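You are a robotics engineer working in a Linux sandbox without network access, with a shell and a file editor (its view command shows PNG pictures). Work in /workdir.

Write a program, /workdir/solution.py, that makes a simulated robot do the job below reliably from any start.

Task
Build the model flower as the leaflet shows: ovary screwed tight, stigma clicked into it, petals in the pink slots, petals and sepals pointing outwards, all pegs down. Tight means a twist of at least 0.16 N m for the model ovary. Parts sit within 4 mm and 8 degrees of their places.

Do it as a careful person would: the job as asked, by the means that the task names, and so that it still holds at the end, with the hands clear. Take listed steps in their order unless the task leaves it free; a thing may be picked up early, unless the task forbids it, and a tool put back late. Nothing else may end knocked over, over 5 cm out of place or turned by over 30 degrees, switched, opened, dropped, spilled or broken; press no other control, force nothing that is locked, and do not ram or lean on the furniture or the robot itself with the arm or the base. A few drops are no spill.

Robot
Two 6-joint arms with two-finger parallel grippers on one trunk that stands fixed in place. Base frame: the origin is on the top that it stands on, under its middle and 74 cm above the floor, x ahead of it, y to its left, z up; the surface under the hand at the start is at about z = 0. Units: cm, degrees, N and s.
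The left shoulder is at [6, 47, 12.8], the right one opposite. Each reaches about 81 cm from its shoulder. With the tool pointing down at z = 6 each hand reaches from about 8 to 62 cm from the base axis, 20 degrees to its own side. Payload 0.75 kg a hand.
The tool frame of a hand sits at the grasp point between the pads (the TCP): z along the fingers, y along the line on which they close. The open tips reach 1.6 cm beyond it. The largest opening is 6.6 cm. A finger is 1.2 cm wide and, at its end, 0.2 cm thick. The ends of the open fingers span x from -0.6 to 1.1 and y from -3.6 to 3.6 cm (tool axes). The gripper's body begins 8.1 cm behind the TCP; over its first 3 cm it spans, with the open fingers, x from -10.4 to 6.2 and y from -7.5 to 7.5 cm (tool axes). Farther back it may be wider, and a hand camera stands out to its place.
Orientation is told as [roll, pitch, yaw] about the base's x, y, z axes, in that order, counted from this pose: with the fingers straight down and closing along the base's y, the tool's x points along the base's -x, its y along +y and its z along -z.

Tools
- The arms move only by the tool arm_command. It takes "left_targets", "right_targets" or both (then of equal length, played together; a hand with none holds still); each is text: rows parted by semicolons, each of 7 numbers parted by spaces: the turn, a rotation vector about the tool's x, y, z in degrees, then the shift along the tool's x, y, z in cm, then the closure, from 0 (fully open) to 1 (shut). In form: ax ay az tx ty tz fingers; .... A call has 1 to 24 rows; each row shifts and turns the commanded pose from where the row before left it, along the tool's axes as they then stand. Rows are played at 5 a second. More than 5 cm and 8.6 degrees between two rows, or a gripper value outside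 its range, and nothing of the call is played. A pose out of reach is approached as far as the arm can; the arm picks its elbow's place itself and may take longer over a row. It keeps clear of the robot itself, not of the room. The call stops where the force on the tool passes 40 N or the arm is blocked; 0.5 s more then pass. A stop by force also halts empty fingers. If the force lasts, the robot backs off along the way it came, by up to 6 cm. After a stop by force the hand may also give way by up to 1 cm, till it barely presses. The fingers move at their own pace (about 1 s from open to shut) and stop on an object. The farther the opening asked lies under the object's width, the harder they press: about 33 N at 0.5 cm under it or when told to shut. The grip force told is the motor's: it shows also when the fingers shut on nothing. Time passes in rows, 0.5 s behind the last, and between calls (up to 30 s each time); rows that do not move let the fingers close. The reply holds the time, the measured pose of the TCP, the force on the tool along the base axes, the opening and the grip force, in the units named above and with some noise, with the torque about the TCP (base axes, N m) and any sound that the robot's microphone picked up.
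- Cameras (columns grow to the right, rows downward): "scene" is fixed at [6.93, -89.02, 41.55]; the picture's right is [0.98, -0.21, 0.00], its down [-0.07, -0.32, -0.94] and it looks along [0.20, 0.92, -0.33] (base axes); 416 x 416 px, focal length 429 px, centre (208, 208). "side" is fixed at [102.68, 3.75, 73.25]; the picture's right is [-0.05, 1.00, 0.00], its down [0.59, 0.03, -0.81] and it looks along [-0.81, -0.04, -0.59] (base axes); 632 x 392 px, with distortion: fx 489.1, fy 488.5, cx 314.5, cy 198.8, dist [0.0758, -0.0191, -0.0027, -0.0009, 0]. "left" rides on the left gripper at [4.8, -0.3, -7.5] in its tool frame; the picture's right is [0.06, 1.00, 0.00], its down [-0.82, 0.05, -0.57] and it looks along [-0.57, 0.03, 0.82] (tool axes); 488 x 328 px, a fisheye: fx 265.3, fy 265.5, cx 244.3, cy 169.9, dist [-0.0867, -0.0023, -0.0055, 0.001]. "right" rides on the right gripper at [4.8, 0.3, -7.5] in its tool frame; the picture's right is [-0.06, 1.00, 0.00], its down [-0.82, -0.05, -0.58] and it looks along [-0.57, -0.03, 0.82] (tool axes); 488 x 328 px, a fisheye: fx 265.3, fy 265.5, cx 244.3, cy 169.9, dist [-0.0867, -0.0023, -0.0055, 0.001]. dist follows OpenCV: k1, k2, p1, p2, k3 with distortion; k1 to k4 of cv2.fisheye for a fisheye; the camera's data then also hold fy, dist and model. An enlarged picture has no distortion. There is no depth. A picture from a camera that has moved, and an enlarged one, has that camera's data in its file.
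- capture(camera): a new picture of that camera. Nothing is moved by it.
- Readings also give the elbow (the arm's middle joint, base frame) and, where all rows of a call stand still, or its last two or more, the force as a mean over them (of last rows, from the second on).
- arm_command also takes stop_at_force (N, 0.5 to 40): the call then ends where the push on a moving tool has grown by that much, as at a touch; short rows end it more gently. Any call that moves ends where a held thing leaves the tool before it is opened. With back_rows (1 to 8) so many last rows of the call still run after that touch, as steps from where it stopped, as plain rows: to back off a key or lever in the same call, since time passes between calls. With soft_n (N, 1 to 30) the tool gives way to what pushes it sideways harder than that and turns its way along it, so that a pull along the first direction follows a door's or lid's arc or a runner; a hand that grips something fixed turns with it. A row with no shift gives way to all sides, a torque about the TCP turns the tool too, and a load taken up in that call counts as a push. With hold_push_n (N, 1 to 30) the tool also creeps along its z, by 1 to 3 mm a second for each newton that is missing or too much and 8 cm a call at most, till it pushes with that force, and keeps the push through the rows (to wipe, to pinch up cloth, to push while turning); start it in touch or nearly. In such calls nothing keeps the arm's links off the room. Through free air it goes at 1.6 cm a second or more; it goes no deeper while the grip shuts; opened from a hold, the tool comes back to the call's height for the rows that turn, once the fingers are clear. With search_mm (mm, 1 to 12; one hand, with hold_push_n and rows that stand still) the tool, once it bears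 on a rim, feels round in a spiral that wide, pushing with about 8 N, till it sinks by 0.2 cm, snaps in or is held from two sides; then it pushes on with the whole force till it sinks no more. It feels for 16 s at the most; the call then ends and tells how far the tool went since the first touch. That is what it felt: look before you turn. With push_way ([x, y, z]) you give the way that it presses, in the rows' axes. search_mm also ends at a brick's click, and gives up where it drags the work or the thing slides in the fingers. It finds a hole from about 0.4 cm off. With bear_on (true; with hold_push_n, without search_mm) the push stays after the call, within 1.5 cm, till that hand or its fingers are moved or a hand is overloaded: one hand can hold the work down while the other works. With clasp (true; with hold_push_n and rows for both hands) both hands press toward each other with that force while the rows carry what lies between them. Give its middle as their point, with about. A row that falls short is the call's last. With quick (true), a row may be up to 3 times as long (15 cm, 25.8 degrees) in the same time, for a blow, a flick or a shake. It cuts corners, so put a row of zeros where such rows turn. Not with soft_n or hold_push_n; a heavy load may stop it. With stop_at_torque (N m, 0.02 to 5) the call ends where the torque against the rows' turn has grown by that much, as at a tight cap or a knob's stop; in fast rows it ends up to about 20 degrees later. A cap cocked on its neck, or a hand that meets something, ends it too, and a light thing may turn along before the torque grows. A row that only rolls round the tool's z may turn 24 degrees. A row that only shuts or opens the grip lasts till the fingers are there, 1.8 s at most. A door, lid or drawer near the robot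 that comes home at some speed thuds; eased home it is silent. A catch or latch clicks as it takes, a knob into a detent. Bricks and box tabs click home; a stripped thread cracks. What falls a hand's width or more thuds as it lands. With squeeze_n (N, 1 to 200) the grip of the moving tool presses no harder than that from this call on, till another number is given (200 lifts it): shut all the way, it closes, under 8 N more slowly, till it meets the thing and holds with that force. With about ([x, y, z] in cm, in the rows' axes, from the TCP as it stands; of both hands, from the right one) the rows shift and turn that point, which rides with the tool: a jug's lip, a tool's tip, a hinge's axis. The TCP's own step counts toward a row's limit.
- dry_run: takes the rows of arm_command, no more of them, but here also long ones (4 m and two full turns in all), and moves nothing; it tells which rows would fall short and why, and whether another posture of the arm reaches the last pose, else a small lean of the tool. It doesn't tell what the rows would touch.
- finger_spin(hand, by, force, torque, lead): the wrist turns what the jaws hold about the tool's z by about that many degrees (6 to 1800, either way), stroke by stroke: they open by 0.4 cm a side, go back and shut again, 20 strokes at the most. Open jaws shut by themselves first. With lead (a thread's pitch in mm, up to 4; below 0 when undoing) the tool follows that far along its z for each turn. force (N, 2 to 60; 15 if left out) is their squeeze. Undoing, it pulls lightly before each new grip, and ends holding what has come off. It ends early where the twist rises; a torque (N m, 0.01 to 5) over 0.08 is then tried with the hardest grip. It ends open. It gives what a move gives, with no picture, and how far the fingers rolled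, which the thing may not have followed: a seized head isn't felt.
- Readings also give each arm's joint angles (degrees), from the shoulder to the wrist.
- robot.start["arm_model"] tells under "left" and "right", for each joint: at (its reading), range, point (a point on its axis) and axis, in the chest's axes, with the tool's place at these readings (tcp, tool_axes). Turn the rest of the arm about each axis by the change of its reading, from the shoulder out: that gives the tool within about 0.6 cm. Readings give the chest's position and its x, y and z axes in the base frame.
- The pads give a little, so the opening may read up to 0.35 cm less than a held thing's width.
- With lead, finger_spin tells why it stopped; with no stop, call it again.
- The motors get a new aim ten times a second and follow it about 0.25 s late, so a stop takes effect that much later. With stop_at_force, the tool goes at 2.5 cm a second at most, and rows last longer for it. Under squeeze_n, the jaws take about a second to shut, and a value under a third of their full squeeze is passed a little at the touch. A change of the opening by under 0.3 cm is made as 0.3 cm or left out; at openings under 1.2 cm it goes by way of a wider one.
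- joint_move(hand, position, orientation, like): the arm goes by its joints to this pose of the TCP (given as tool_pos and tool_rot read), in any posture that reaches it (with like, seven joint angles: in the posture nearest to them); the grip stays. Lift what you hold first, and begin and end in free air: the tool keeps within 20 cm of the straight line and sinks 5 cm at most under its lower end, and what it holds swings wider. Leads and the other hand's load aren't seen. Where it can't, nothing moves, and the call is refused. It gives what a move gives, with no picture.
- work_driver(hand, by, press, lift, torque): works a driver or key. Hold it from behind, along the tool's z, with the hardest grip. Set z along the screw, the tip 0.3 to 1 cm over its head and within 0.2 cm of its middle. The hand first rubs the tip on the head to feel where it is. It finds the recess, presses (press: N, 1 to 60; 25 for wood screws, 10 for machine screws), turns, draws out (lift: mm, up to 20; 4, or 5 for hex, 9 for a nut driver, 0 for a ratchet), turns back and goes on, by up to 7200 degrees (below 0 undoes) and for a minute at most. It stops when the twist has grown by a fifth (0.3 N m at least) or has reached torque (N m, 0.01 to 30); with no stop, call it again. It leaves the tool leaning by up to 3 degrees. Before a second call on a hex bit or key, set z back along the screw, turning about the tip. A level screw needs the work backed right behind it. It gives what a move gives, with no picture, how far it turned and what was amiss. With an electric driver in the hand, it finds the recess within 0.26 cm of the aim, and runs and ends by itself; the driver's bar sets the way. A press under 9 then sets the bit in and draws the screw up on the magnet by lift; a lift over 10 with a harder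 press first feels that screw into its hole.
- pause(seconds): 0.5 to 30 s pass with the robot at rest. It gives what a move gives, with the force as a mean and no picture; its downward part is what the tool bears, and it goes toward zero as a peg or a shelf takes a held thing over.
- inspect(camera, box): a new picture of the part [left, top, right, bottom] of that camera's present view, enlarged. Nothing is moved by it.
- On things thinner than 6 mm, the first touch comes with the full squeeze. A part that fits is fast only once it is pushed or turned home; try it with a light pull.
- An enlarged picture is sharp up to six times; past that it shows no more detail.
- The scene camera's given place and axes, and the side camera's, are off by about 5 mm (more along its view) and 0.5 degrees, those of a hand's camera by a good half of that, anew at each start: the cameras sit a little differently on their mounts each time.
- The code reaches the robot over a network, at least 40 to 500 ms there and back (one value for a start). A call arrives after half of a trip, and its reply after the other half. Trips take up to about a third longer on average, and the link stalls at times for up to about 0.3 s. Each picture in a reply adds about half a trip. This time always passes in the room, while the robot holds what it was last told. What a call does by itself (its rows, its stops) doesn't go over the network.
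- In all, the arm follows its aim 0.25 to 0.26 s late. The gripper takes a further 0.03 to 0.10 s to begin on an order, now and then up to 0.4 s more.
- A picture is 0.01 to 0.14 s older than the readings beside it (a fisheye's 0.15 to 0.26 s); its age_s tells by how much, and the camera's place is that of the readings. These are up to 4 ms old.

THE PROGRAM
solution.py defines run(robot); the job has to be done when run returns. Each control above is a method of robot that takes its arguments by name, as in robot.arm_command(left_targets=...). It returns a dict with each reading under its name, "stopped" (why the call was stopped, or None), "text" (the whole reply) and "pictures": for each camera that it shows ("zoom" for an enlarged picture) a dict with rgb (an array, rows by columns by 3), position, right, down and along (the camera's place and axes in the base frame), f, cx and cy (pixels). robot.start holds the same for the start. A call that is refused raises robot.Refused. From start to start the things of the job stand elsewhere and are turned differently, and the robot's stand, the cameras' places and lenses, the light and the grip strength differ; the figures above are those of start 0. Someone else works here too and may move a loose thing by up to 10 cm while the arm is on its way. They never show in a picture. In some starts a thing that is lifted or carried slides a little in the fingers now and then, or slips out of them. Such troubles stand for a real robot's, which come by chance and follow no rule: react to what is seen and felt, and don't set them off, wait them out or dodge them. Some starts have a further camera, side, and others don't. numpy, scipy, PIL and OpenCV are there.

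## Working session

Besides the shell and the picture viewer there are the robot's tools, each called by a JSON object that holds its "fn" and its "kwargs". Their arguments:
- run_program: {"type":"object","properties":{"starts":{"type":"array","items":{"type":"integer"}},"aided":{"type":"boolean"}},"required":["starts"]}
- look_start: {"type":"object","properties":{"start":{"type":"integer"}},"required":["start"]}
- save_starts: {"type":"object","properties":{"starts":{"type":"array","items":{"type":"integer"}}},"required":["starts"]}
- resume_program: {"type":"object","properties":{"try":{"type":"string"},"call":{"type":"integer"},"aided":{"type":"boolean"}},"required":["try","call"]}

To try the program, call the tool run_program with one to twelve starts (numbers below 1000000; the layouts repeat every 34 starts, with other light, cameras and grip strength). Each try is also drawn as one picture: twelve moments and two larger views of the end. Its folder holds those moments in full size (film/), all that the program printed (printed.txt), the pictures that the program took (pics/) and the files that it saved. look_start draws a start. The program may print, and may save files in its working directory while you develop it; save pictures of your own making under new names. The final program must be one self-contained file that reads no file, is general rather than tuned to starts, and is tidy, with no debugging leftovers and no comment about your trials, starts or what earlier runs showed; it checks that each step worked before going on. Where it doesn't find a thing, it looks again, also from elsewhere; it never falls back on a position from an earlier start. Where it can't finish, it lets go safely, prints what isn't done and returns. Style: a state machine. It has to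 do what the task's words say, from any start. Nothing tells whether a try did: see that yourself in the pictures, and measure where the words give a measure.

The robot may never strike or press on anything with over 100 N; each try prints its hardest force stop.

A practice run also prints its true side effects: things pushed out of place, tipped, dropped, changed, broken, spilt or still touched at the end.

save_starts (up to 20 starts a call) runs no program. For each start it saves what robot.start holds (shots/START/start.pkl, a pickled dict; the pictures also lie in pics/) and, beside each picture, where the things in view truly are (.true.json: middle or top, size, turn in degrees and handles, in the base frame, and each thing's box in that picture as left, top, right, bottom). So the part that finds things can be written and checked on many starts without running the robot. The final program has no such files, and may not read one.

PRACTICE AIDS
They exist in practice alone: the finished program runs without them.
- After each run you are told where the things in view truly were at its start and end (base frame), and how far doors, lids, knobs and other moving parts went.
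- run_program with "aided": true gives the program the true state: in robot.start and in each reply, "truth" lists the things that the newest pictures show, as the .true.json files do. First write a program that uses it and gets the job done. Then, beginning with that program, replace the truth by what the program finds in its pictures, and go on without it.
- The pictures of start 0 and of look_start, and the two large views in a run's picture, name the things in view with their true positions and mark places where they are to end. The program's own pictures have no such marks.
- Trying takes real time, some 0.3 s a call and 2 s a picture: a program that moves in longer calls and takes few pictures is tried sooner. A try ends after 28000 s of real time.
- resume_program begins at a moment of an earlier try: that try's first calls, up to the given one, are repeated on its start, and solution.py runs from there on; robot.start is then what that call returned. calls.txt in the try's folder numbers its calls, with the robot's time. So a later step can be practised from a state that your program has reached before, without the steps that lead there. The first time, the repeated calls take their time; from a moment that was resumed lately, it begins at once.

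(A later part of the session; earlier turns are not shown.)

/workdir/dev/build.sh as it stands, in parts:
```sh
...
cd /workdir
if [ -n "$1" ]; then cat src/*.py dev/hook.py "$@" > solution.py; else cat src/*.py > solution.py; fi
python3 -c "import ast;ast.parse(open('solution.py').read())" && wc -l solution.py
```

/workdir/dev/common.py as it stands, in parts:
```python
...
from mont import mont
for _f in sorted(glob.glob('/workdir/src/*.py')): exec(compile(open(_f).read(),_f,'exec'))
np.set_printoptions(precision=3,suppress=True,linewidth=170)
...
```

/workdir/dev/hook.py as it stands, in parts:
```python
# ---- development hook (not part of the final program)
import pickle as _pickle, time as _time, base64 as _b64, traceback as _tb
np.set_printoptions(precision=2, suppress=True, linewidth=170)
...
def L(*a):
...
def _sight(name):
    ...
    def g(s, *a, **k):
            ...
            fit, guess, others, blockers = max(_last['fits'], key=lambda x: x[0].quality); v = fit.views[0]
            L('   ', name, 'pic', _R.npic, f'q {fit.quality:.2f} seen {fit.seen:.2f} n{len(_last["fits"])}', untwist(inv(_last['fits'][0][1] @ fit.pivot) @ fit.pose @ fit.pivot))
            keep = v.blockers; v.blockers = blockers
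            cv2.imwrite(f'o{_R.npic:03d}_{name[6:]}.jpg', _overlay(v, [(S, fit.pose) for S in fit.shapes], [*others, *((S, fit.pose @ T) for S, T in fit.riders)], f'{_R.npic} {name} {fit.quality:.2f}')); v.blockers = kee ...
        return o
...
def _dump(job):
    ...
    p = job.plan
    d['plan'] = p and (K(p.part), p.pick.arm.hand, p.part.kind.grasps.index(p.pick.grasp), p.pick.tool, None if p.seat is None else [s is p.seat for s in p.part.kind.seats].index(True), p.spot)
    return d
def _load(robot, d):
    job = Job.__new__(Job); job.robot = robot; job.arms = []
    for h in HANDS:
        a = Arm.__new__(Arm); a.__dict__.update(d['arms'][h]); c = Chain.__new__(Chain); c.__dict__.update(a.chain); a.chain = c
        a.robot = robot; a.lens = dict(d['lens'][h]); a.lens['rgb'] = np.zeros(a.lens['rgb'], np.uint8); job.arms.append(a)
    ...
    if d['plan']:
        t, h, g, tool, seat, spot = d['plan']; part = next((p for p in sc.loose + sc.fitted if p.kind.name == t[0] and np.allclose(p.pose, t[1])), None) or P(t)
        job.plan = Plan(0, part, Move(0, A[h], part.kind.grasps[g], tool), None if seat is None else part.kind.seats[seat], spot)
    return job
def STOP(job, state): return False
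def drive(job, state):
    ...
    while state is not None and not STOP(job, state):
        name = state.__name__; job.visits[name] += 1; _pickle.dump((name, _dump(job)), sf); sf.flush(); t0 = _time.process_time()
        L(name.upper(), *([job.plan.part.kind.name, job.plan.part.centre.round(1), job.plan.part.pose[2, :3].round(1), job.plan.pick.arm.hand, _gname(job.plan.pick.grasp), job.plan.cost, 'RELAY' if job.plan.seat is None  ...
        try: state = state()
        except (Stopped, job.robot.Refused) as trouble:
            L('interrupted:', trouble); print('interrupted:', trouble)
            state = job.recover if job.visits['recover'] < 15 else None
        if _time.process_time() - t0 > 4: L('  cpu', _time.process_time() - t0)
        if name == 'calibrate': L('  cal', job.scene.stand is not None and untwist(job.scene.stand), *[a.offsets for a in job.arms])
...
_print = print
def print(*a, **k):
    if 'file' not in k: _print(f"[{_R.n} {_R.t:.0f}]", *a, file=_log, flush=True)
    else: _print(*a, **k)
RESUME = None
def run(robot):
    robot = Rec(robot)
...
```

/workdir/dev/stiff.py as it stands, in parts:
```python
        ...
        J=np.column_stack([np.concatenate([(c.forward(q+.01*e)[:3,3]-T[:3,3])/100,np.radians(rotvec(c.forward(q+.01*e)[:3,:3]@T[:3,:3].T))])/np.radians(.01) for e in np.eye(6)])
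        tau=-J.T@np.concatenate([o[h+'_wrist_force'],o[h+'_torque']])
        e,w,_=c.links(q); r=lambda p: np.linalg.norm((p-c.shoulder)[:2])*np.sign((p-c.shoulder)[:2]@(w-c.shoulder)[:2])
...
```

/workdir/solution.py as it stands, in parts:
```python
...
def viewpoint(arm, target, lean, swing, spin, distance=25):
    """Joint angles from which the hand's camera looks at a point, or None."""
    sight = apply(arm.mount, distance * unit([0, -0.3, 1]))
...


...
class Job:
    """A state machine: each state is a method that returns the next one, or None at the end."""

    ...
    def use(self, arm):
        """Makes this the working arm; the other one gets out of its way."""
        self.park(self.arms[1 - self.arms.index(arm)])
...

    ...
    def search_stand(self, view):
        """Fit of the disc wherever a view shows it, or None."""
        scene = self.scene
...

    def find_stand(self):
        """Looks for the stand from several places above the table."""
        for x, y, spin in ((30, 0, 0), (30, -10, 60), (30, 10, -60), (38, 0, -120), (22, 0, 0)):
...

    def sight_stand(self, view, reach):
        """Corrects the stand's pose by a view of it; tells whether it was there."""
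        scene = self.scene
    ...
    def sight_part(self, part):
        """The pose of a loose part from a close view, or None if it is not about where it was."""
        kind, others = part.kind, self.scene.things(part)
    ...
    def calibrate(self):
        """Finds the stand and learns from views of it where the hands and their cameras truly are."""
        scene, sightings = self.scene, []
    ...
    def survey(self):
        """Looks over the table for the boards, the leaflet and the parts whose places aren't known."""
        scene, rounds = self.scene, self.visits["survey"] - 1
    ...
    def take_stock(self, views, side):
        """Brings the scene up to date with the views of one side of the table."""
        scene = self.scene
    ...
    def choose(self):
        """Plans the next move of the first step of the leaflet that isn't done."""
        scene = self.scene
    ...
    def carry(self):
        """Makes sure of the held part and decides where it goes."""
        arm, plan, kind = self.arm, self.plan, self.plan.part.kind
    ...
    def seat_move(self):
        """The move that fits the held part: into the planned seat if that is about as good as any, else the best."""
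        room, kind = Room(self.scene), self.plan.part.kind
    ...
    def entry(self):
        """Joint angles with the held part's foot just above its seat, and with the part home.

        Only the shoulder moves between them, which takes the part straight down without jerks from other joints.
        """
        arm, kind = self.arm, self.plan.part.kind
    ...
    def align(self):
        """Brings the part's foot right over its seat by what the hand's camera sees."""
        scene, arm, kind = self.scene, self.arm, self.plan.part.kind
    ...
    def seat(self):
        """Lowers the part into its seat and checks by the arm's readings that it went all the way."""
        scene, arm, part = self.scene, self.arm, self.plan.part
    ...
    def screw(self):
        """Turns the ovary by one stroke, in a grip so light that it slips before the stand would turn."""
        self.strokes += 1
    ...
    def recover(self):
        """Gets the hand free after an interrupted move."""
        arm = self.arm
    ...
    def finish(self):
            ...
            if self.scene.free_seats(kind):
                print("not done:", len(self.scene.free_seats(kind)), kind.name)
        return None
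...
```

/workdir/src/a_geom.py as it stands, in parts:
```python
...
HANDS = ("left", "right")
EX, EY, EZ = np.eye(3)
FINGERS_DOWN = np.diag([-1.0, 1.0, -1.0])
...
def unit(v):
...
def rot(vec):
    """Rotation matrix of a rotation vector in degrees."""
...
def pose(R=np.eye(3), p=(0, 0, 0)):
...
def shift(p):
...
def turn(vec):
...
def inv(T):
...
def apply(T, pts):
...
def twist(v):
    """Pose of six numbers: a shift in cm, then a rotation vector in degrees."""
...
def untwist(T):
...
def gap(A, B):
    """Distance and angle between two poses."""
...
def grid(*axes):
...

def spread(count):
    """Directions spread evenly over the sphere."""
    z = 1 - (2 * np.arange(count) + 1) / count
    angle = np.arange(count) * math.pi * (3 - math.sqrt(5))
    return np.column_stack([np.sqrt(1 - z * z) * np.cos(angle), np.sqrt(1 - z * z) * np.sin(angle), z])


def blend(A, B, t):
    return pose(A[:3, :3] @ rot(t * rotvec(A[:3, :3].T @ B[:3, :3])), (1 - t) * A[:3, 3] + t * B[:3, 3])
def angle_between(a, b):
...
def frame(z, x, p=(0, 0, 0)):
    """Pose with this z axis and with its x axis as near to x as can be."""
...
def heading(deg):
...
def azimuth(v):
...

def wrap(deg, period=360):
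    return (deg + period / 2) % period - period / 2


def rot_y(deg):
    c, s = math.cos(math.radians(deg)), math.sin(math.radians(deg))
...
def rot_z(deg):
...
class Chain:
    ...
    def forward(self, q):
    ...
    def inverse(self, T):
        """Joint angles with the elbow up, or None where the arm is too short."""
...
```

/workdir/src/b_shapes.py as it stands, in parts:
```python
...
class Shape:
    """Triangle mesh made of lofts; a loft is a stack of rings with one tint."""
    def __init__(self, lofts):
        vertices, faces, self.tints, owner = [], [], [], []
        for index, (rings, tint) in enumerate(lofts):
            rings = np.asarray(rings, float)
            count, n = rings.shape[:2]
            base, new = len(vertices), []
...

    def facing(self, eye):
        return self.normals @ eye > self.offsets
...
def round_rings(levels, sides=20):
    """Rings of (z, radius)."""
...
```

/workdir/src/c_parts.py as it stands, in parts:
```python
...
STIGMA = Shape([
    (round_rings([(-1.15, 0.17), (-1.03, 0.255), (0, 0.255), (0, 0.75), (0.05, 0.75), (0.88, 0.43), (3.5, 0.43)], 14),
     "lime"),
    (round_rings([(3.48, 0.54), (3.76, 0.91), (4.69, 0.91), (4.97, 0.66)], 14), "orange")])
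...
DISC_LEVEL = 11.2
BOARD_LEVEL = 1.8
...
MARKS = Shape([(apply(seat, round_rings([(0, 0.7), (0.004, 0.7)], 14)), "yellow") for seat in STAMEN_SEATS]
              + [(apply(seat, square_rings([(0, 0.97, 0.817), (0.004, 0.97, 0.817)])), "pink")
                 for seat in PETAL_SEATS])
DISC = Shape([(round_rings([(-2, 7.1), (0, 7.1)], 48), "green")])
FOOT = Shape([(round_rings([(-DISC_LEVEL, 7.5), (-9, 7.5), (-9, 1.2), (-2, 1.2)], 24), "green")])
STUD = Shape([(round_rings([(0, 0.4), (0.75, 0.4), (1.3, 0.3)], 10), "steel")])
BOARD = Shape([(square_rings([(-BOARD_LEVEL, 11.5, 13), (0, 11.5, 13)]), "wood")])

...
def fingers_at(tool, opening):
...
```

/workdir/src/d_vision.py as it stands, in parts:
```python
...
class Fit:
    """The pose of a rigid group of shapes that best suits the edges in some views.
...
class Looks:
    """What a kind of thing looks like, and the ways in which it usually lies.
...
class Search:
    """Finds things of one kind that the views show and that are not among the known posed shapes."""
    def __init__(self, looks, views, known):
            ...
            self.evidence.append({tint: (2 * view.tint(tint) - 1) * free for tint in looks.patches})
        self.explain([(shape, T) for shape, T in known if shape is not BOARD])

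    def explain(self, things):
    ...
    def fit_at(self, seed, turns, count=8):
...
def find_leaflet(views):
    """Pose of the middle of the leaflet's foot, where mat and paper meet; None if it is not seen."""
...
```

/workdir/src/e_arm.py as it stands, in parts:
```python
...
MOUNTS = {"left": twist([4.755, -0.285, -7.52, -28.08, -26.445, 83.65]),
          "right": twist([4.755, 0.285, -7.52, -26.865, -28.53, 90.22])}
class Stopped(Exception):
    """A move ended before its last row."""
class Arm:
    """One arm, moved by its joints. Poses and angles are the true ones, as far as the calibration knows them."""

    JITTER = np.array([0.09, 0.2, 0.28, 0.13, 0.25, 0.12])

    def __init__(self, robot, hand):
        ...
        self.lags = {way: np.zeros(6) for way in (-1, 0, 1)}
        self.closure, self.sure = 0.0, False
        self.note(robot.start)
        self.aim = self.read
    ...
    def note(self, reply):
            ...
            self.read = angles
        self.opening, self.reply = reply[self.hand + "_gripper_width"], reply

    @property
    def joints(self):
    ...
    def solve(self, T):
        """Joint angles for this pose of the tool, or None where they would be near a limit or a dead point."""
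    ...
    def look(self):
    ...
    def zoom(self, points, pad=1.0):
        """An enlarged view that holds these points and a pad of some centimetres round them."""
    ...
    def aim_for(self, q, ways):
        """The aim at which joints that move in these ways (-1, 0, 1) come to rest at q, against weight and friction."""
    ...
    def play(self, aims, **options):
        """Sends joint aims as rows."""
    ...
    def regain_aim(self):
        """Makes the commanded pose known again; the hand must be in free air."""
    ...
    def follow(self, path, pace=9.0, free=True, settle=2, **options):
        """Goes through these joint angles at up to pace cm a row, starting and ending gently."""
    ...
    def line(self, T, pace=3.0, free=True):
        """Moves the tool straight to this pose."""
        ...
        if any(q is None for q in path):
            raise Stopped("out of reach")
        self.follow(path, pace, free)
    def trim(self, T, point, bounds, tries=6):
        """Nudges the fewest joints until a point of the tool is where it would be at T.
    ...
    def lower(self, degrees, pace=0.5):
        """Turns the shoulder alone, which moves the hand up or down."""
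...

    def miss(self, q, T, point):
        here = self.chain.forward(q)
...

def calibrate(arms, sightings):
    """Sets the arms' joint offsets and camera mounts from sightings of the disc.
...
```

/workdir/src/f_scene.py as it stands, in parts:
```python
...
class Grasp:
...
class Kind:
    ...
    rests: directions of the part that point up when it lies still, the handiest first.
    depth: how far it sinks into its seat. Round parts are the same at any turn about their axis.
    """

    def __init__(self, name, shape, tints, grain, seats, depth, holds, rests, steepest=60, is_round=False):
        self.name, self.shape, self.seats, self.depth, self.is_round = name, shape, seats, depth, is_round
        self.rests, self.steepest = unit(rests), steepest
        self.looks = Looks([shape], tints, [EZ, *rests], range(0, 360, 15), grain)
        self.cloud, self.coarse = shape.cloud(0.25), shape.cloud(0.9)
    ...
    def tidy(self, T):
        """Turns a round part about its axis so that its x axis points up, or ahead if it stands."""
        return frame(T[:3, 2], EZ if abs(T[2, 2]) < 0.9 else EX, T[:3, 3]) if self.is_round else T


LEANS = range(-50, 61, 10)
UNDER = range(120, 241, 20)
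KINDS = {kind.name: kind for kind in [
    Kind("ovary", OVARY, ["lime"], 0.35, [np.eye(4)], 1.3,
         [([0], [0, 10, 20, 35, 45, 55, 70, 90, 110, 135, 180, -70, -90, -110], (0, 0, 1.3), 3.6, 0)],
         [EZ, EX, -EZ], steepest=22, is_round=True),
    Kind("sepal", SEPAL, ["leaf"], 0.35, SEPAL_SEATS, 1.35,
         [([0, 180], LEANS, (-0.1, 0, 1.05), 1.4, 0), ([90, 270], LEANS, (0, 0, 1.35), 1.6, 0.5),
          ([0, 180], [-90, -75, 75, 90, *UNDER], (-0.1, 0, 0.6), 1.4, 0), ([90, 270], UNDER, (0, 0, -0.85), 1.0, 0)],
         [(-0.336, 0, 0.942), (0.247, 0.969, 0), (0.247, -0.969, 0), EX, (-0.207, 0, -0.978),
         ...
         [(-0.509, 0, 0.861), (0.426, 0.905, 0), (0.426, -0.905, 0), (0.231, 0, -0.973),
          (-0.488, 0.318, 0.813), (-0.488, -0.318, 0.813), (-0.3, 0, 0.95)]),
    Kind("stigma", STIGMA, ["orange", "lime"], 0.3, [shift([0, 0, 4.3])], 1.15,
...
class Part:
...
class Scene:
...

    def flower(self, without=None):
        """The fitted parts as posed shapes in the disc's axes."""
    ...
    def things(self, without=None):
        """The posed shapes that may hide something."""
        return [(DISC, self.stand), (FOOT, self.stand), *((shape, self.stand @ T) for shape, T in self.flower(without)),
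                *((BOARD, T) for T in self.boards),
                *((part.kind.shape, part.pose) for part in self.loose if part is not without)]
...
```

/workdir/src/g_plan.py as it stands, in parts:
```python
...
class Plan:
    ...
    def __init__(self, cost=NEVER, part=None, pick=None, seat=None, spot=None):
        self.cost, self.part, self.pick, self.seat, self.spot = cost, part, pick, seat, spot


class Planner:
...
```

View /workdir/view/m.png

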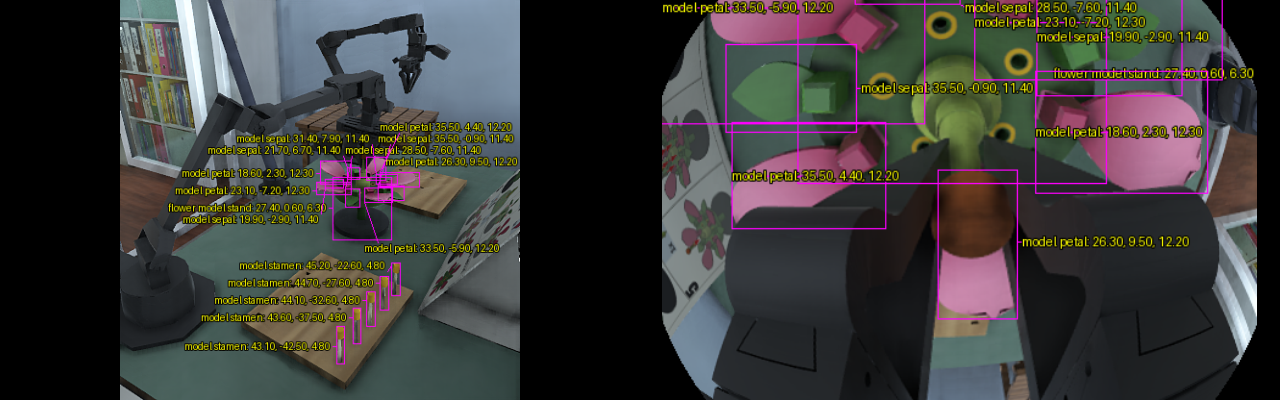

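```bash
cd /workdir
python3 - <<'EOF'
def sub(p,*pairs):
    p='/workdir/src/'+p; s=open(p).read()
    for a,b in pairs:
        assert s.count(a)==1,(p,a,s.count(a)); s=s.replace(a,b)
    open(p,'w').write(s)
sub('b_shapes.py',
("        vertices, faces, self.tints, owner = [], [], [], []\n        for index, (rings, tint) in enumerate(lofts):\n            rings = np.asarray(rings, float)\n",
 "        self.lofts = [(np.asarray(rings, float), tint) for rings, tint in lofts]\n        vertices, faces, self.tints, owner = [], [], [], []\n        for index, (rings, tint) in enumerate(self.lofts):\n"),
("    def facing(self, eye):",'''    def squashed(self, axis, share):
        """This shape with only a share of its thickness along an axis."""
        return Shape([(rings - (1 - share) * rings @ np.outer(axis, axis), tint) for rings, tint in self.lofts])

    def facing(self, eye):'''))
sub('a_geom.py',('''def spread(count):
    """Directions spread evenly over the sphere."""
    z = 1 - (2 * np.arange(count) + 1) / count
    angle = np.arange(count) * math.pi * (3 - math.sqrt(5))
    return np.column_stack([np.sqrt(1 - z * z) * np.cos(angle), np.sqrt(1 - z * z) * np.sin(angle), z])


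''',''),('''def wrap(deg, period=360):
    return (deg + period / 2) % period - period / 2


''',''))
sub('c_parts.py',('''STUD = Shape([(round_rings([(0, 0.4), (0.75, 0.4), (1.3, 0.3)], 10), "steel")])\n''',''))
sub('d_vision.py',
("        self.explain([(shape, T) for shape, T in known if shape is not BOARD])",
 "        backdrops = (BOARD,) if \"leaf\" in looks.patches else (BOARD, DISC, FOOT)\n        self.explain([(shape, T) for shape, T in known if shape not in backdrops])"))
sub('e_arm.py',
("    JITTER = np.array([0.09, 0.2, 0.28, 0.13, 0.25, 0.12])\n",
 "    JITTER = np.array([0.09, 0.2, 0.28, 0.13, 0.25, 0.12])  # degrees by which a joint's small move may miss\n    STIFFNESS = np.array([3.3, 3.3, 3.6, 1.2, 1.2, 1.0])  # N m a degree\n"),
("        self.closure, self.sure = 0.0, False\n","        self.closure, self.sure, self.heard = 0.0, False, \"\"\n"),
("        self.opening, self.reply = reply[self.hand + \"_gripper_width\"], reply\n",
 "        self.opening, self.reply = reply[self.hand + \"_gripper_width\"], reply\n        self.heard += str(reply.get(\"heard\") or \"\")\n"),
("    def miss(self, q, T, point):",'''    def push(self, newtons):
        """Bears down by that much more, by shifting each joint's aim as far as the joint would give way."""
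        rises = [self.chain.forward(self.joints + 0.01 * e)[2, 3] - self.tool[2, 3] for e in np.eye(6)]
        self.play([self.aim - newtons * np.array(rises) / 100 / math.radians(0.01) / self.STIFFNESS] * 2)

    def relax(self):
        """Stops bearing on whatever the hand touches."""
        self.play([*np.linspace(self.aim, self.aim_for(self.joints, np.zeros(6, int)), 4)[1:]], quick=True)

    def miss(self, q, T, point):'''))
sub('f_scene.py',
("    depth: how far it sinks into its seat. Round parts are the same at any turn about their axis.\n",
 "    depth: how far it sinks into its seat. steepest: the most that the hand may lean while it fits the part.\n    Round parts are the same at any turn about their axis.\n"),
("    def __init__(self, name, shape, tints, grain, seats, depth, holds, rests, steepest=60, is_round=False):\n",
 "    def __init__(self, name, shape, tints, grain, seats, depth, holds, rests, steepest=60, squeeze=200,\n                 is_round=False):\n"),
("        self.rests, self.steepest = unit(rests), steepest\n","        self.rests, self.steepest, self.squeeze = unit(rests), steepest, squeeze\n"),
("(-0.488, -0.318, 0.813), (-0.3, 0, 0.95)]),","(-0.488, -0.318, 0.813), (-0.3, 0, 0.95)], squeeze=16),"),
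('''if abs(T[2, 2]) < 0.9 else EX, T[:3, 3]) if self.is_round else T
''','''if abs(T[2, 2]) < 0.9 else EX, T[:3, 3]) if self.is_round else T

    def apart(self, A, B):
        """Distance and angle between two poses of a part."""
        distance = np.linalg.norm(apply(A, self.shape.centre) - apply(B, self.shape.centre))
        return np.array([distance, angle_between(A[:3, 2], B[:3, 2]) if self.is_round else gap(A, B)[1]])

    def sits(self, T, seat):
        """Whether a part at this pose is in that seat. The ovary stands higher until it is screwed down."""
        distance, angle = self.apart(T, seat)
        return distance < (0.7 if self.name == "ovary" else 0.42) and angle < 7.5
'''),
("        return [(DISC, self.stand), (FOOT, self.stand), *((shape, self.stand @ T) for shape, T in self.flower(without)),\n                *((BOARD, T) for T in self.boards),",
 "        return [*((shape, self.stand) for shape in (DISC, MARKS, FOOT)), *((BOARD, T) for T in self.boards),\n                *((shape, self.stand @ T) for shape, T in self.flower(without)),"),
("    def flower(self, without=None):",'''    def fitted_one(self, name):
        return next((part for part in self.fitted if part.kind.name == name), None)

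    def adopt(self, kind, T):
        """Notes a part that was found at this pose, as fitted if that is one of the free seats."""
        seat = next((seat for seat in self.free_seats(kind) if kind.sits(T, self.stand @ seat)), None)
        if seat is None:
            self.loose.append(Part(kind, self.settled(kind, T)))
        else:
            self.fitted.append(Part(kind, seat))

    def flower(self, without=None):'''))
EOF
cat > src/h_job.py <<'EOF'


# ---------------------------------------------------------------- the job

# Views of the flower: how far the hand leans out, swings aside and is spun.
DISC_VIEWS = [(0, 0, 0), (10, 22, -70), (35, -10, -135), (20, -22, -30), (5, -20, 70), (30, 20, 135)]
# Views of one side of the table: the tool's x, y and z, and its heading.
TABLE_VIEWS = [(14, 22, 26, 0), (14, 22, 26, 40), (34, 40, 26, 80), (29, 46, 22, 120), (39, 10, 26, 180)]
# Where a foot is aimed after it has missed its seat so many times, along the hand's x and y.
NUDGES = [(0, 0), (0.1, 0), (-0.12, 0), (0, 0.12), (0, -0.12), (0.22, 0)]
HOVER = 0.6  # how high a foot hangs over its seat while it is aimed
TIGHT = 0.16  # N m


def viewpoint(arm, target, lean, swing, spin, distance=25):
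    """Joint angles from which the hand's camera looks at a point, or None."""
    sight = apply(arm.mount, distance * unit([0, -0.3, 1]))
    for more in range(0, 40, 8):
        R = (rot_z(azimuth(target - arm.chain.shoulder)) @ rot([swing * arm.side, 0, 0]) @ rot_y(-lean - more)
             @ rot_z(spin * arm.side) @ FINGERS_DOWN)
        q = arm.solve(pose(R, target - R @ sight))
        if q is not None:
            return q
    return None


class Job:
    """A state machine: each state is a method that returns the next one, or None at the end."""

    def __init__(self, robot):
        self.robot = robot
        self.arms = [Arm(robot, hand) for hand in HANDS]
        self.scene = Scene(self.arms)
        self.arm, self.parked = self.arms[1], set()
        self.plan, self.held, self.misses = None, None, 0
        self.calibrated = self.tight = self.clicked = self.inspected = False
        self.drags = [0.09]
        self.visits, self.abandoned = collections.Counter(), set()

    def run(self):
        state = self.calibrate
        while state is not None:
            state = self.step(state)

    def step(self, state):
        self.visits[state.__name__] += 1
        try:
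            return state()
        except (Stopped, self.robot.Refused) as trouble:
            print("interrupted:", trouble)
            return self.recover if self.visits["recover"] < 30 else self.finish

    # Getting about

    def travel(self, goal, arm=None):
        arm = arm or self.arm
        if goal is None:
            raise Stopped("out of reach")
        arm.regain_aim()
        load = np.zeros((0, 3)) if self.held is None else apply(self.held, self.plan.part.kind.coarse)
        self.parked.discard(arm)
        arm.follow(Room(self.scene).route(arm, goal, load), 9.0 if self.held is None else 7.0)

    def park(self, arm):
        if arm not in self.parked:
            self.travel(arm.chain.inverse(pose(FINGERS_DOWN, [24, arm.side * 44, 27])), arm)
            self.parked.add(arm)

    def arms_in_turn(self):
        return sorted(self.arms, key=lambda arm: arm is not self.arm)

    def use(self, arm):
        """Makes this the working arm; the other one gets out of its way."""
        self.park(self.arms[1 - self.arms.index(arm)])
        self.arm = arm

    def holding(self):
        return -0.6 < self.arm.opening - self.plan.pick.grasp.width < 0.35

    def let_go(self, width, back=STANDOFF):
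        """Opens the fingers round something of this width and draws the hand back."""
        arm = self.arm
        arm.grip(max(arm.opening, width) + 2 * RELEASE)
        self.held = None
        path = [arm.chain.inverse(arm.tool @ shift([0, 0, -1.5])), within_reach(arm, arm.tool @ back)]
        arm.follow([q for q in path if q is not None] or [arm.joints], 3.0)

    # Looking

    def held_shape(self):
        """The held part's shape; a soft part is as much thinner as the fingers' opening tells."""
        shape, share = self.plan.part.kind.shape, (self.arm.opening + 0.08) / self.plan.pick.grasp.width
        return shape.squashed(self.held[1, :3], share) if 0.5 < share < 0.93 else shape

    def with_load(self, view):
        view.blockers = fingers_at(self.arm.tool, self.arm.opening)
        if self.held is not None:
            view.blockers.append((self.held_shape(), self.arm.tool @ self.held))
        return view

    def search_stand(self, view):
        """Fit of the disc wherever a view shows it, or None."""
        scene = self.scene
        yaws = range(0, 72, 6) if scene.stand is None else azimuth(scene.stand[:3, 0]) + np.arange(-36, 36, 6)
        looks = Looks([MARKS, DISC], ["green", "yellow", "pink"], [EZ], yaws, 0.5, True, scene.flower())
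        space = grid(np.arange(10, 54, 1.0), np.arange(-22, 23, 1.0), [DISC_LEVEL])
        return next(Search(looks, [view], []).finds(space, looks.usual, 4), None)

    def find_stand(self):
        """Looks for the stand from several places above the table."""
        for x, y, spin in ((30, 0, 0), (30, -10, 60), (30, 10, -60), (38, 0, -120), (22, 0, 0)):
            q = viewpoint(self.arm, np.array([x, y, self.scene.top()]), 5, 0, spin, 28 + 8 * (self.held is not None))
            if q is not None:
                self.travel(q)
                fit = self.search_stand(self.with_load(self.arm.look()))
                if fit:
                    self.scene.stand = fit.pose
                    return True
        return False

    def sight_stand(self, view, reach):
        """Corrects the stand's pose by a view of it; tells whether it was there."""
        scene = self.scene
        fit = Fit([MARKS, DISC], scene.stand, [view], reach, (reach, reach, 0.2, 0.5, 0.5, 3 * reach),
                  riders=scene.flower())
        if fit.quality > 0.6:
            scene.stand = fit.pose
        return fit.quality > 0.6

    def view_flower(self, pad=2.5):
        points = apply(self.scene.stand, DISC.vertices)
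        if self.held is not None:
            points = np.vstack([points, apply(self.arm.tool @ self.held, self.plan.part.kind.coarse)])
        return self.with_load(self.arm.zoom(points, pad))

    def watch_flower(self):
        """A view of the flower: from here, or else from where the stand is found."""
        for _ in range(3):
            view = self.view_flower()
            if self.sight_stand(view, 0.7):
                return view
            self.find_stand()
        raise Stopped("the stand is not to be seen")

    def sight_part(self, part):
        """The pose of a loose part from a close view, or None if it is not about where it was."""
        kind, others = part.kind, self.scene.things(part)
        view = self.arm.zoom(apply(part.pose, kind.coarse), 1.5)
        fit = Fit([kind.shape], part.pose, [view], 0.7, (0.4, 0.4, 0.4, 6, 6, 6), others)
        if fit.quality < 0.8:
            other = Search(kind.looks, [view], others).fit_at(apply(part.pose, kind.looks.anchor), kind.looks.usual)
            fit = other if other.quality > fit.quality + 0.1 else fit
        return fit.pose if fit.quality > 0.55 else None

    def sight_held(self, view, reach):
        """Corrects the held part's pose in the hand by a view of it. Where the fit is poor, it may have slid."""
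        tool, shape, held, best = self.arm.tool, self.held_shape(), self.held, None
        flower = [(fitted, self.scene.stand @ T) for fitted, T in self.scene.flower()]
        view.blockers = fingers_at(tool, self.arm.opening)
        for x, z, angle in itertools.product((0, 0.6, -0.6), (0, 0.6), (0, 14, -14, 32, -32)):
            guess = shift(PAD) @ twist([x, 0, z, 0, angle, 0]) @ shift(-PAD) @ held
            fit = Fit([shape], tool @ guess, [view], reach, np.array([0.5, 0.15, 0.5, 3, 10, 3]) * reach, flower,
                      pivot=inv(guess) @ shift(PAD))
            if best is None or fit.quality > best.quality + 0.12:
                best = fit
            if best.quality > 0.75:
                break
            reach = 0.5
        if best.quality > 0.5:
            self.held = inv(tool) @ best.pose
        self.with_load(view)

    def sight_fitted(self, part, views):
        """Whether the views show a fitted part in its seat; None if they hardly show that place."""
        place = self.scene.stand @ part.pose
        fit = Fit([part.kind.shape], place, views, 0.5, (0.3, 0.3, 0.5, 6, 6, 6), self.scene.things(part), play=0.03)
        return None if fit.seen < 0.15 else fit.quality > 0.55 and part.kind.sits(fit.pose, place)

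    def take_stock(self, views, side):
        """Brings the scene up to date with the views of one side of the table."""
        scene = self.scene
        if scene.leaflet is None:
            scene.leaflet = find_leaflet(views)
        space = grid(np.arange(10, 52, 1.0), side * np.arange(12, 52, 1.0), [BOARD_LEVEL])
        others = [(shape, T) for shape, T in scene.things() if shape is not BOARD]
        for fit in itertools.islice(Search(BOARD_LOOKS, views, others).finds(space, BOARD_LOOKS.usual), 1):
            scene.boards = [board for board in scene.boards if side * board[1, 3] < 0]
            scene.boards.append(pose(rot_z(azimuth(fit.pose[:3, 0])), [*fit.pose[:2, 3], BOARD_LEVEL]))
        for part in [part for part in scene.loose if side * part.centre[1] > 0]:
            fit = Fit([part.kind.shape], part.pose, views, 0.5, others=scene.things(part), play=0.25)
            if fit.seen > 0.25 and fit.quality < 0.45:
                scene.loose.remove(part)
        for kind in KINDS.values():
            levels = [0.8, 1.8, 2.8, 3.8] + ([kind.looks.anchor[2] + BOARD_LEVEL] if kind.is_round else [])
            self.search_for(kind, views, grid(np.arange(-8, 56, 0.6), side * np.arange(-9, 64, 0.6), levels))

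    def search_for(self, kind, views, space):
        scene = self.scene
        if scene.missing(kind):
            finds = Search(kind.looks, views, scene.things()).finds(space, kind.looks.usual)
            for fit in itertools.islice(finds, scene.missing(kind)):
                scene.adopt(kind, fit.pose)

    # States: getting to know the scene

    def calibrate(self):
        """Finds the stand and learns from views of it where the hands and their cameras truly are."""
        scene, sightings, misfit = self.scene, [], 0
        scene.stand = None
        for arm in self.arms:
            arm.offsets, arm.mount = np.zeros(6), MOUNTS[arm.hand]
        for arm in self.arms[::-1]:
            self.use(arm)
            if scene.stand is None and not self.find_stand():
                break
            for way in DISC_VIEWS:
                q = viewpoint(arm, scene.stand[:3, 3], *way)
                if q is not None:
                    self.travel(q)
                    view = self.view_flower()
                    fit = self.search_stand(view)
                    if fit:
                        fit = Fit([MARKS, DISC], fit.pose, [view], 0.1, (3, 3, 3, 30, 30, 30))
                        sightings.append((arm, arm.read, inv(view.place) @ fit.pose))
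                        scene.stand, misfit = calibrate(self.arms, sightings)
            if sum(sighting[0] is arm for sighting in sightings) < 4 or misfit > 2.5:
                break
        else:
            self.calibrated = True
            return self.survey
        return self.calibrate if self.visits["calibrate"] < 5 else self.finish

    def survey(self):
        """Looks over the table for the boards, the leaflet and the parts whose places aren't known."""
        scene, rounds = self.scene, self.visits["survey"] - 1
        wanted = [kind for kind in KINDS.values() if kind not in self.abandoned]
        for arm in self.arms_in_turn():
            if any(scene.missing(kind) for kind in wanted):
                self.use(arm)
                views = []
                for x, y, z, yaw in TABLE_VIEWS:
                    yaw += (0, 25, -20, 45, 12, -35)[rounds % 6]
                    q = within_reach(arm, pose(rot_z(-arm.side * yaw) @ rot_y(15) @ FINGERS_DOWN, [x, arm.side * y, z]))
                    if q is not None:
                        self.travel(q)
                        if arm.opening < 6:
                            arm.grip(6.6)
                        views.append(arm.look())
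                self.take_stock(views, arm.side)
        return self.inspect if rounds and any(scene.missing(kind) for kind in wanted) else self.choose

    def inspect(self):
        """Looks at the flower from several sides. Parts that don't sit right count as loose again."""
        scene, views = self.scene, []
        self.use(min(self.arms, key=lambda arm: np.linalg.norm(scene.stand[:3, 3] - arm.chain.shoulder)))
        for way in DISC_VIEWS[:3] + DISC_VIEWS[4:]:
            q = viewpoint(self.arm, scene.stand[:3, 3] + 2 * EZ, *way, 28)
            if q is not None:
                self.travel(q)
                if self.arm.opening < 6:
                    self.arm.grip(6.6)
                views.append((self.watch_flower(), scene.stand))
        for view, stand in views:
            view.place = scene.stand @ inv(stand) @ view.place
        views = [view for view, _ in views]
        scene.fitted = [part for part in scene.fitted if self.sight_fitted(part, views) is not False]
        around = np.arange(-14, 14.1, 0.6)
        for kind in KINDS.values():
            self.search_for(kind, views, scene.stand[:3, 3] + grid(around, around, np.arange(0.6, 9, 1.1)))
        self.inspected = True
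        return self.choose

    def choose(self):
        """Plans the next move of the first step of the leaflet that isn't done."""
        scene = self.scene
        for kind in KINDS.values():
            if kind in self.abandoned:
                continue
            if scene.free_seats(kind):
                self.plan = Planner(scene, kind).choose() if any(part.kind is kind for part in scene.loose) else None
                if self.plan is not None and self.plan.part.moves < 8:
                    return self.fetch
                self.visits[kind] += 1
                if self.visits[kind] < 5:
                    scene.loose = [part for part in scene.loose if part.kind is not kind]
                    return self.survey
                self.abandoned.add(kind)
            elif kind.name == "ovary" and not self.tight and self.visits["screw"] < 40:
                return self.screw
            elif kind.name == "stigma" and not self.clicked and self.visits["press"] < 4:
                return self.press
        return self.finish if self.inspected or self.visits["inspect"] > 12 else self.inspect

    # States: moving a part

    def fetch(self):
        """Looks at the chosen part from close by, and takes it."""
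        scene, part, pick = self.scene, self.plan.part, self.plan.pick
        arm, grasp, kind = pick.arm, pick.grasp, part.kind
        part.moves += 1
        self.use(arm)
        arm.set_opening(grasp.wide)
        self.travel(arm.solve(pick.tool @ STANDOFF))
        seen = self.sight_part(part)
        if seen is None:
            scene.loose.remove(part)
            self.visits["vanished"] += 1
            return self.survey if self.visits["vanished"] < 12 else self.choose
        part.pose = scene.settled(kind, seen)
        moves = moves_at(kind, part.pose, [Move(0, arm, grasp)])
        moves = [move for move in moves if (np.array(gap(move.tool, pick.tool)) < (1.5, 14)).all()]
        move = plan_reach(Room(scene, part), sorted(moves, key=lambda move: gap(move.tool, pick.tool)[1])[:1])
        if move.cost >= NEVER:
            return self.choose
        tool = pick.tool = shift(seen[:3, 3] - part.pose[:3, 3]) @ move.tool
        arm.set_opening(grasp.width + 2 * SLACK)
        arm.line(tool @ shift([0, 0, -2.0]))
        arm.trim(tool @ shift([0, 0, -2.0]), PAD, (0.25, 0.5, 2.5), 2)
        arm.line(tool, 1.5)
        arm.trim(tool, PAD, (0.16, 0.16, 2.0), 3)
        error = untwist(shift(-PAD) @ inv(arm.tool) @ tool @ shift(PAD)) * [1, 0, 1, 0, 1, 0]
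        arm.grip(0, squeeze_n=kind.squeeze)
        if not self.holding():
            part.failures += 1
            self.let_go(grasp.width)
            return self.choose
        self.held = shift(PAD) @ twist(error) @ shift(-PAD) @ inv(grasp.tool)
        self.misses, self.inspected = 0, False
        scene.loose.remove(part)
        arm.line(shift(3 * EZ) @ arm.tool, 1.5)
        return self.carry

    def carry(self):
        """Makes sure of the held part and decides where it goes."""
        arm, plan, kind = self.arm, self.plan, self.plan.part.kind
        if not self.holding():
            return self.lost
        self.sight_held(arm.zoom(apply(arm.tool @ self.held, kind.coarse), 1.0), 0.5)
        return self.lay_down if plan.seat is None else self.insert

    def lost(self):
        """The part has left the hand, or hangs in it by the wrong end and is set free where it came from."""
        print("lost a", self.plan.part.kind.name)
        self.arm.grip(0)
        if self.arm.opening > 0.15:
            self.travel(within_reach(self.arm, shift(2.5 * EZ) @ self.plan.pick.tool))
            self.let_go(self.plan.pick.grasp.width)
        self.held = None
        return self.survey

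    def lay_down(self):
        """Lays the held part on the table: at the planned spot, else at another, else where it came from."""
        scene, arm, part = self.scene, self.arm, self.plan.part
        room, kind, width = Room(scene), part.kind, self.plan.pick.grasp.width
        hold = Move(0, arm, Grasp(inv(self.held), width))
        move = Move() if self.plan.spot is None else plan_reach(room, moves_at(kind, self.plan.spot, [hold]))
        if move.cost >= NEVER:
            move = Planner(scene, kind).anywhere(hold)
        tool = move.tool if move.cost < NEVER else shift(1.5 * EZ) @ self.plan.pick.tool
        self.travel(within_reach(arm, shift(3 * EZ) @ tool))
        if not self.holding():
            return self.lost
        arm.line(shift(0.3 * EZ) @ tool, 1.5)
        arm.trim(shift(-0.1 * EZ) @ tool, apply(self.held, kind.shape.centre), (0.6, 0.15, 3.0), 2)
        part.pose = scene.settled(kind, arm.tool @ self.held)
        self.let_go(width)
        scene.loose.append(part)
        return self.choose

    def seat_move(self):
        """The move that fits the held part: into the planned seat if that is about as good as any, else the best."""
        room, kind = Room(self.scene), self.plan.part.kind
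        grasp = Grasp(inv(self.held), self.plan.pick.grasp.width)
        options = [(plan_seat(room, kind, seat, self.arm, grasp), seat) for seat in self.scene.free_seats(kind)]
        move, self.plan.seat = min(options, key=lambda option: option[0].cost - 8 * (option[1] is self.plan.seat))
        return move

    def insert(self):
        """Takes the held part over the flower, and checks where that stands and how the part is held."""
        scene, arm, kind = self.scene, self.arm, self.plan.part.kind
        for _ in range(5):
            move = self.seat_move()
            if move.cost >= NEVER:
                break
            stand, held, lowest = scene.stand, self.held, apply(move.tool @ self.held, kind.coarse)[:, 2].min()
            self.travel(within_reach(arm, shift((scene.top() + 1.8 - lowest) * EZ) @ move.tool))
            if not self.holding():
                return self.lost
            self.sight_held(self.watch_flower(), 0.25)
            if gap(stand, scene.stand)[0] < 1.5 and (kind.apart(held, self.held) < (0.5, 5)).all():
                self.plan.place = scene.stand @ inv(stand) @ move.tool @ held
                return self.align
        return self.give_back

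    def give_back(self):
        """The part can't be fitted as it is held, so it is laid down to be taken anew."""
        self.plan.part.failures += 1
        self.plan.seat = self.plan.spot = None
        return self.lay_down

    def entry(self):
        """Joint angles with the held part's foot just above its seat, and with the part home.

        Only the shoulder moves between them, which takes the part straight down without jerks from other joints.
        """
        arm, kind = self.arm, self.plan.part.kind
        place = self.scene.stand @ self.plan.seat
        if kind.is_round:
            place = frame(place[:3, 2], self.plan.place[:3, 0], place[:3, 3])
        tool, (ahead, aside) = place @ inv(self.held), NUDGES[self.misses]
        nudge = ahead * np.cross(EZ, tool[:3, 1]) + aside * tool[:3, 1]
        middle = arm.chain.inverse(shift(0.7 * kind.depth * EZ + nudge) @ tool)
        if middle is None:
            raise Stopped("out of reach")
        per_cm = math.degrees(1 / np.linalg.norm((place[:3, 3] - arm.chain.shoulder)[:2])) * np.eye(6)[1]
        return middle - per_cm * (0.3 * kind.depth + HOVER), middle + per_cm * 0.7 * kind.depth

    def align(self):
        """Brings the part's foot right over its seat by what the hand's camera sees."""
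        scene, arm, kind, before = self.scene, self.arm, self.plan.part.kind, self.held
        if not self.misses:
            arm.line(shift(0.4 * EZ) @ arm.chain.forward(self.entry()[0]))
        for _ in range(4):
            if not self.holding():
                return self.lost
            view = self.with_load(arm.zoom(np.vstack([apply(scene.stand, MARKS.vertices),
                                                      apply(arm.tool @ self.held, kind.coarse)]), 1.2))
            self.sight_held(view, 0.25)
            if not self.sight_stand(view, 0.3) and self.misses % 3 == 1 or kind.apart(before, self.held)[1] > 8:
                self.misses += 1
                arm.line(shift(3 * EZ) @ arm.tool)
                return self.give_back if self.misses == len(NUDGES) else self.insert
            goal, foot = arm.chain.forward(self.entry()[0]), apply(self.held, kind.foot)
            away = np.linalg.norm(arm.miss(arm.joints, goal, foot)[:2])
            if arm.trim(goal, foot, (0.08, 0.3, 1.8)) and away < 0.5:
                break
        return self.seat

    def seat(self):
        """Lowers the part into its seat and checks by the arm's readings that it went all the way."""
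        scene, arm, part = self.scene, self.arm, self.plan.part
        kind, (hover, home) = part.kind, self.entry()

        def height():
            return apply(inv(scene.stand) @ arm.tool @ self.held, kind.foot)[2] - apply(self.plan.seat, kind.foot)[2]

        arm.heard = ""
        arm.lower(home[1] + 0.5 - arm.joints[1])
        if 0.45 < height() < kind.depth - 0.3:
            arm.push(4)
            arm.relax()
        print(kind.name, "seated", round(height(), 2))
        if height() > 0.7:
            self.misses += 1
            arm.lower(hover[1] - 0.3 - arm.joints[1])
            return self.align if self.misses < len(NUDGES) else self.give_back
        part.pose = self.plan.seat
        scene.fitted.append(part)
        if kind.name == "ovary":
            self.held, self.tight = None, False
            return self.screw
        if kind.name == "stigma":
            self.clicked = False
        self.let_go(self.plan.pick.grasp.width)
        return self.verify

    def verify(self):
        """Looks whether the part that was just let go sits right; in doubt, the whole flower is looked over."""
        return self.choose if self.sight_fitted(self.plan.part, [self.watch_flower()]) else self.inspect

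    # States: making the ovary and the stigma fast

    def regrip(self, part, height, opening, squeeze, share=0.0):
        """Takes a new grip, from above, on a part in the middle of the flower.

        The grip is taken at a share of the way round the part; gives the rest of that way, or None without a grip.
        """
        self.arm.grip(max(opening, self.arm.opening))
        if self.sight_fitted(part, [self.watch_flower()]) is False:
            return None
        arm, path = plan_stroke(self.arms_in_turn(), self.scene.stand[:3, 3] + height * EZ)
        path = path[int(share * len(path)):]
        tool = arm.chain.forward(path[0])
        self.use(arm)
        arm.set_opening(opening)
        if gap(arm.tool, tool)[0] > 1.5:
            self.travel(within_reach(arm, shift(5 * EZ) @ tool))
            arm.line(tool, 2.0)
        else:
            self.travel(path[0])
        arm.trim(tool, PAD[2] * EZ, (0.1, 0.25, 1.5), 4)
        arm.grip(0, squeeze_n=squeeze)
        return path[1:] if arm.opening > 0.5 else None

    def screw(self):
        """Turns the ovary by one stroke, in a grip so light that it slips before the stand would turn."""
        path = self.regrip(self.scene.fitted_one("ovary"), 1.55, 5.8, 12)
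        if path is None or self.visits["screw"] >= 40:
            self.let_go(3.6)
            return self.inspect
        try:
            self.arm.follow(path, 9.0 if len(path) > 100 else 5.0, False, 0, stop_at_torque=0.1)
        except Stopped:
            return self.tighten
        if self.arm.torque > np.median(self.drags) + 0.12:
            return self.tighten
        self.drags.append(self.arm.torque)
        return self.screw

    def tighten(self):
        """Turns the ovary in small steps and a firm grip until the twist, friction aside, is well over the one asked."""
        twists = []
        for q in (self.regrip(self.scene.fitted_one("ovary"), 1.55, 5.8, 22) or [])[:12]:
            self.arm.follow([q], 3.0, False, 0)
            twists.append(self.arm.torque - np.median(self.drags))
            print("twist", round(twists[-1], 2), np.round(self.drags, 2))
            if twists[-1] > 2 * TIGHT or sum(twist > 1.25 * TIGHT for twist in twists) == 4:
                self.tight = True
                self.let_go(3.6)
                return self.choose
        return self.screw

    def press(self):
        """Pushes the stigma down, with the fingertips over its collar, until it clicks or bears a light pull."""
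        stigma = self.scene.fitted_one("stigma")
        self.clicked = "snap" in self.arm.heard or "click" in self.arm.heard
        if self.clicked:
            return self.choose
        if self.regrip(stigma, 6.2, 3.2, 200, 0.5) is None:
            self.let_go(1.8)
            return self.inspect
        arm = self.arm
        for _ in range(16):
            arm.push(2)
            self.clicked = "snap" in arm.heard or "click" in arm.heard
            print("push", arm.reply[arm.hand + "_wrist_force"], (arm.tool[:3, 3] - self.scene.stand[:3, 3]).round(2), arm.opening)
            if self.clicked or arm.reply[arm.hand + "_wrist_force"][2] > 36:
                break
        arm.relax()
        if not self.clicked:
            level = arm.tool[2, 3]
            arm.lower(-0.7)
            self.clicked = arm.tool[2, 3] < level + 0.3
            arm.lower(0.7)
        self.let_go(2.0, shift([0, 0, -6.5]))
        return self.choose

    # States: trouble and the end

    def recover(self):
        """Gets the hand free after an interrupted move."""
        arm = self.arm
        if self.held is None:
            arm.grip(arm.opening + 1.2)
        arm.regain_aim()
        q = within_reach(arm, shift(4 * EZ) @ arm.tool)
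        if q is not None:
            arm.follow([q], 2.0, free=False)
        if not self.calibrated:
            return self.calibrate
        if self.held is None:
            return self.choose
        self.misses += 1
        return self.carry if self.misses < len(NUDGES) else self.give_back

    def finish(self):
        """Lets go of whatever is still held, moves the hands clear and tells what isn't done."""
        chores = [self.lay_down] if self.held is not None else []
        for chore in chores + [lambda arm=arm: self.park(arm) for arm in self.arms_in_turn()]:
            try:
                chore()
            except (Stopped, self.robot.Refused) as trouble:
                print("interrupted:", trouble)
        undone = [f"{len(self.scene.free_seats(kind))} {kind.name} not fitted"
                  for kind in KINDS.values() if self.scene.free_seats(kind)]
        undone += ["ovary not tight"] * (not self.tight) + ["stigma not clicked in"] * (not self.clicked)
        print("not done: " + ", ".join(undone) if undone else "the flower is built")
        return None


def run(robot):
    Job(robot).run()
EOF
python3 - <<'EOF'
def sub(p,*pairs):
    p='/workdir/'+p; s=open(p).read()
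    for a,b in pairs:
        assert s.count(a)==1,(p,a,s.count(a)); s=s.replace(a,b)
    open(p,'w').write(s)
sub('src/g_plan.py',("        self.cost, self.part, self.pick, self.seat, self.spot = cost, part, pick, seat, spot\n","        self.cost, self.part, self.pick, self.seat, self.spot = cost, part, pick, seat, spot\n        self.place = None  # the part's pose in its seat, with the turn that suits the hand\n"))
sub('dev/hook.py',
("p.part.kind.seats].index(True), p.spot)","p.part.kind.seats].index(True), p.spot, p.place)"),
("t, h, g, tool, seat, spot = d['plan'];","t, h, g, tool, seat, spot = d['plan'][:6];"),
("part.kind.seats[seat], spot)\n","part.kind.seats[seat], spot); job.plan.place = d['plan'][6] if len(d['plan']) > 6 else tool @ (np.eye(4) if job.held is None else job.held)\n"),
("    job = Job.__new__(Job); job.robot = robot; job.arms = []","    job = Job.__new__(Job); job.robot = robot; job.arms = []; job.__dict__.update(misses=0, tight=True, clicked=False, inspected=False, drags=[.09])"),
("a = Arm.__new__(Arm); a.__dict__.update","a = Arm.__new__(Arm); a.heard = ''; a.reply = robot.start; a.__dict__.update"),
("""name = state.__name__; job.visits[name] += 1; _pickle""","""name = state.__name__; _pickle"""),
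("""        try: state = state()
        except (Stopped, job.robot.Refused) as trouble:
            L('interrupted:', trouble); print('interrupted:', trouble)
            state = job.recover if job.visits['recover'] < 15 else None
""","""        state = job.step(state)
        if name in ('inspect', 'finish'): L('  fitted', collections.Counter(p.kind.name for p in job.scene.fitted), 'loose', [(p.kind.name, p.centre.round(1)) for p in job.scene.loose])
"""),
("""f'o{_R.npic:03d}_{name[6:]}.jpg'""","""f'o{_R.npic:03d}_{name[6:]}{len(glob.glob("o%03d_%s*" % (_R.npic, name[6:]))) or ""}.jpg'"""),
("import pickle as _pickle,","import glob, pickle as _pickle,"),
("L('   ', name, 'pic', _R.npic, f'q","L('   ', name, *([a[0].kind.name, o] if name == 'sight_fitted' else []), 'pic', _R.npic, f'q"),
("    if 'file' not in k: _print(f\"[{_R.n} {_R.t:.0f}]\", *a, file=_log, flush=True)\n","    if 'file' not in k:\n        _print(f\"[{_R.n} {_R.t:.0f}]\", *a, file=_log, flush=True)\n        if str(a[0]).startswith(('not done', 'the flower')): _print(*a)\n"),
)
EOF
cat > dev/e7.py <<'EOF'
def STOP(job,state): return _R.t>1500
EOF
cat > dev/e10.py <<'EOF'
def STOP(job,state):
    if state.__name__=='press' and job.held is not None:
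        job.plan.part.pose=job.plan.seat; job.scene.fitted.append(job.plan.part); job.let_go(1.82); job.verify(); job.tight=True
    return _R.t>900
EOF
dev/build.sh dev/_resume.py dev/e10.py
```

```text
2071 solution.py
```

{"fn": "resume_program", "kwargs": {"try": "017_start10", "call": 339}}

```text
start 10: the program ran to its end; ended at 706 s after 157 calls; force stops 0; side effects: none; picture: runs/020_start10/film.png
truly, at the start (base frame, cm): flower model stand middle [27.4, 0.6, 6.3], turned -65.0 degrees; model petal middle [29.9, 36.0, 2.8], turned -95.0 degrees; model sepal middle [29.9, -21.1, 2.0], turned -96.0 degrees; model stamen middle [45.2, -22.7, 4.8], turned -96.0 degrees; model petal middle [29.2, 27.4, 2.8], turned -95.0 degrees; model sepal middle [29.4, -26.1, 2.0], turned -96.0 degrees; model stamen middle [44.7, -27.6, 4.8], turned -96.0 degrees; model petal middle [28.5, 18.9, 2.8], turned -95.0 degrees; model sepal middle [18.6, -32.3, 0.9], turned -165.0 degrees; model stamen middle [44.2, -32.6, 4.8], turned -96.0 degrees; model petal middle [45.3, 38.9, 1.4], turned -172.0 degrees; model sepal middle [28.3, -36.0, 2.0], turned -96.0 degrees; model stamen middle [43.7, -37.6, 4.8], turned -96.0 degrees; model petal middle [40.2, 26.5, 2.8], turned -95.0 degrees; model sepal middle [27.8, -41.0, 2.0], turned -96.0 degrees; model stamen middle [43.2, -42.6, 4.8], turned -96.0 degrees
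truly, at the end (base frame, cm): flower model stand middle [27.4, 0.6, 6.3], turned -65.0 degrees; model petal middle [18.6, 2.3, 12.2], turned 79.0 degrees; model sepal middle [28.4, -7.6, 11.4], turned -173.0 degrees; model stamen middle [27.8, -2.6, 14.2], turned -164.0 degrees; model petal middle [23.1, -7.2, 12.2], turned 151.0 degrees; model sepal middle [35.5, -0.9, 11.4], turned -101.0 degrees; model stamen middle [29.0, 3.5, 14.2], turned 54.0 degrees; model petal middle [26.2, 9.5, 12.2], turned 7.0 degrees; model sepal middle [31.4, 7.9, 11.4], turned -29.0 degrees; model stamen middle [30.6, 0.0, 14.2], turned 103.0 degrees; model petal middle [33.5, -5.9, 12.2], turned -137.0 degrees; model sepal middle [21.7, 6.7, 11.4], turned 43.0 degrees; model stamen middle [24.4, -0.8, 14.2], turned -87.0 degrees; model petal middle [35.5, 4.4, 12.2], turned -65.0 degrees; model sepal middle [19.9, -2.9, 11.4], turned 115.0 degrees; model stamen middle [25.1, 3.0, 14.2], turned 38.0 degrees
the flower is built
t 705.5 calls 157 pics 36
```

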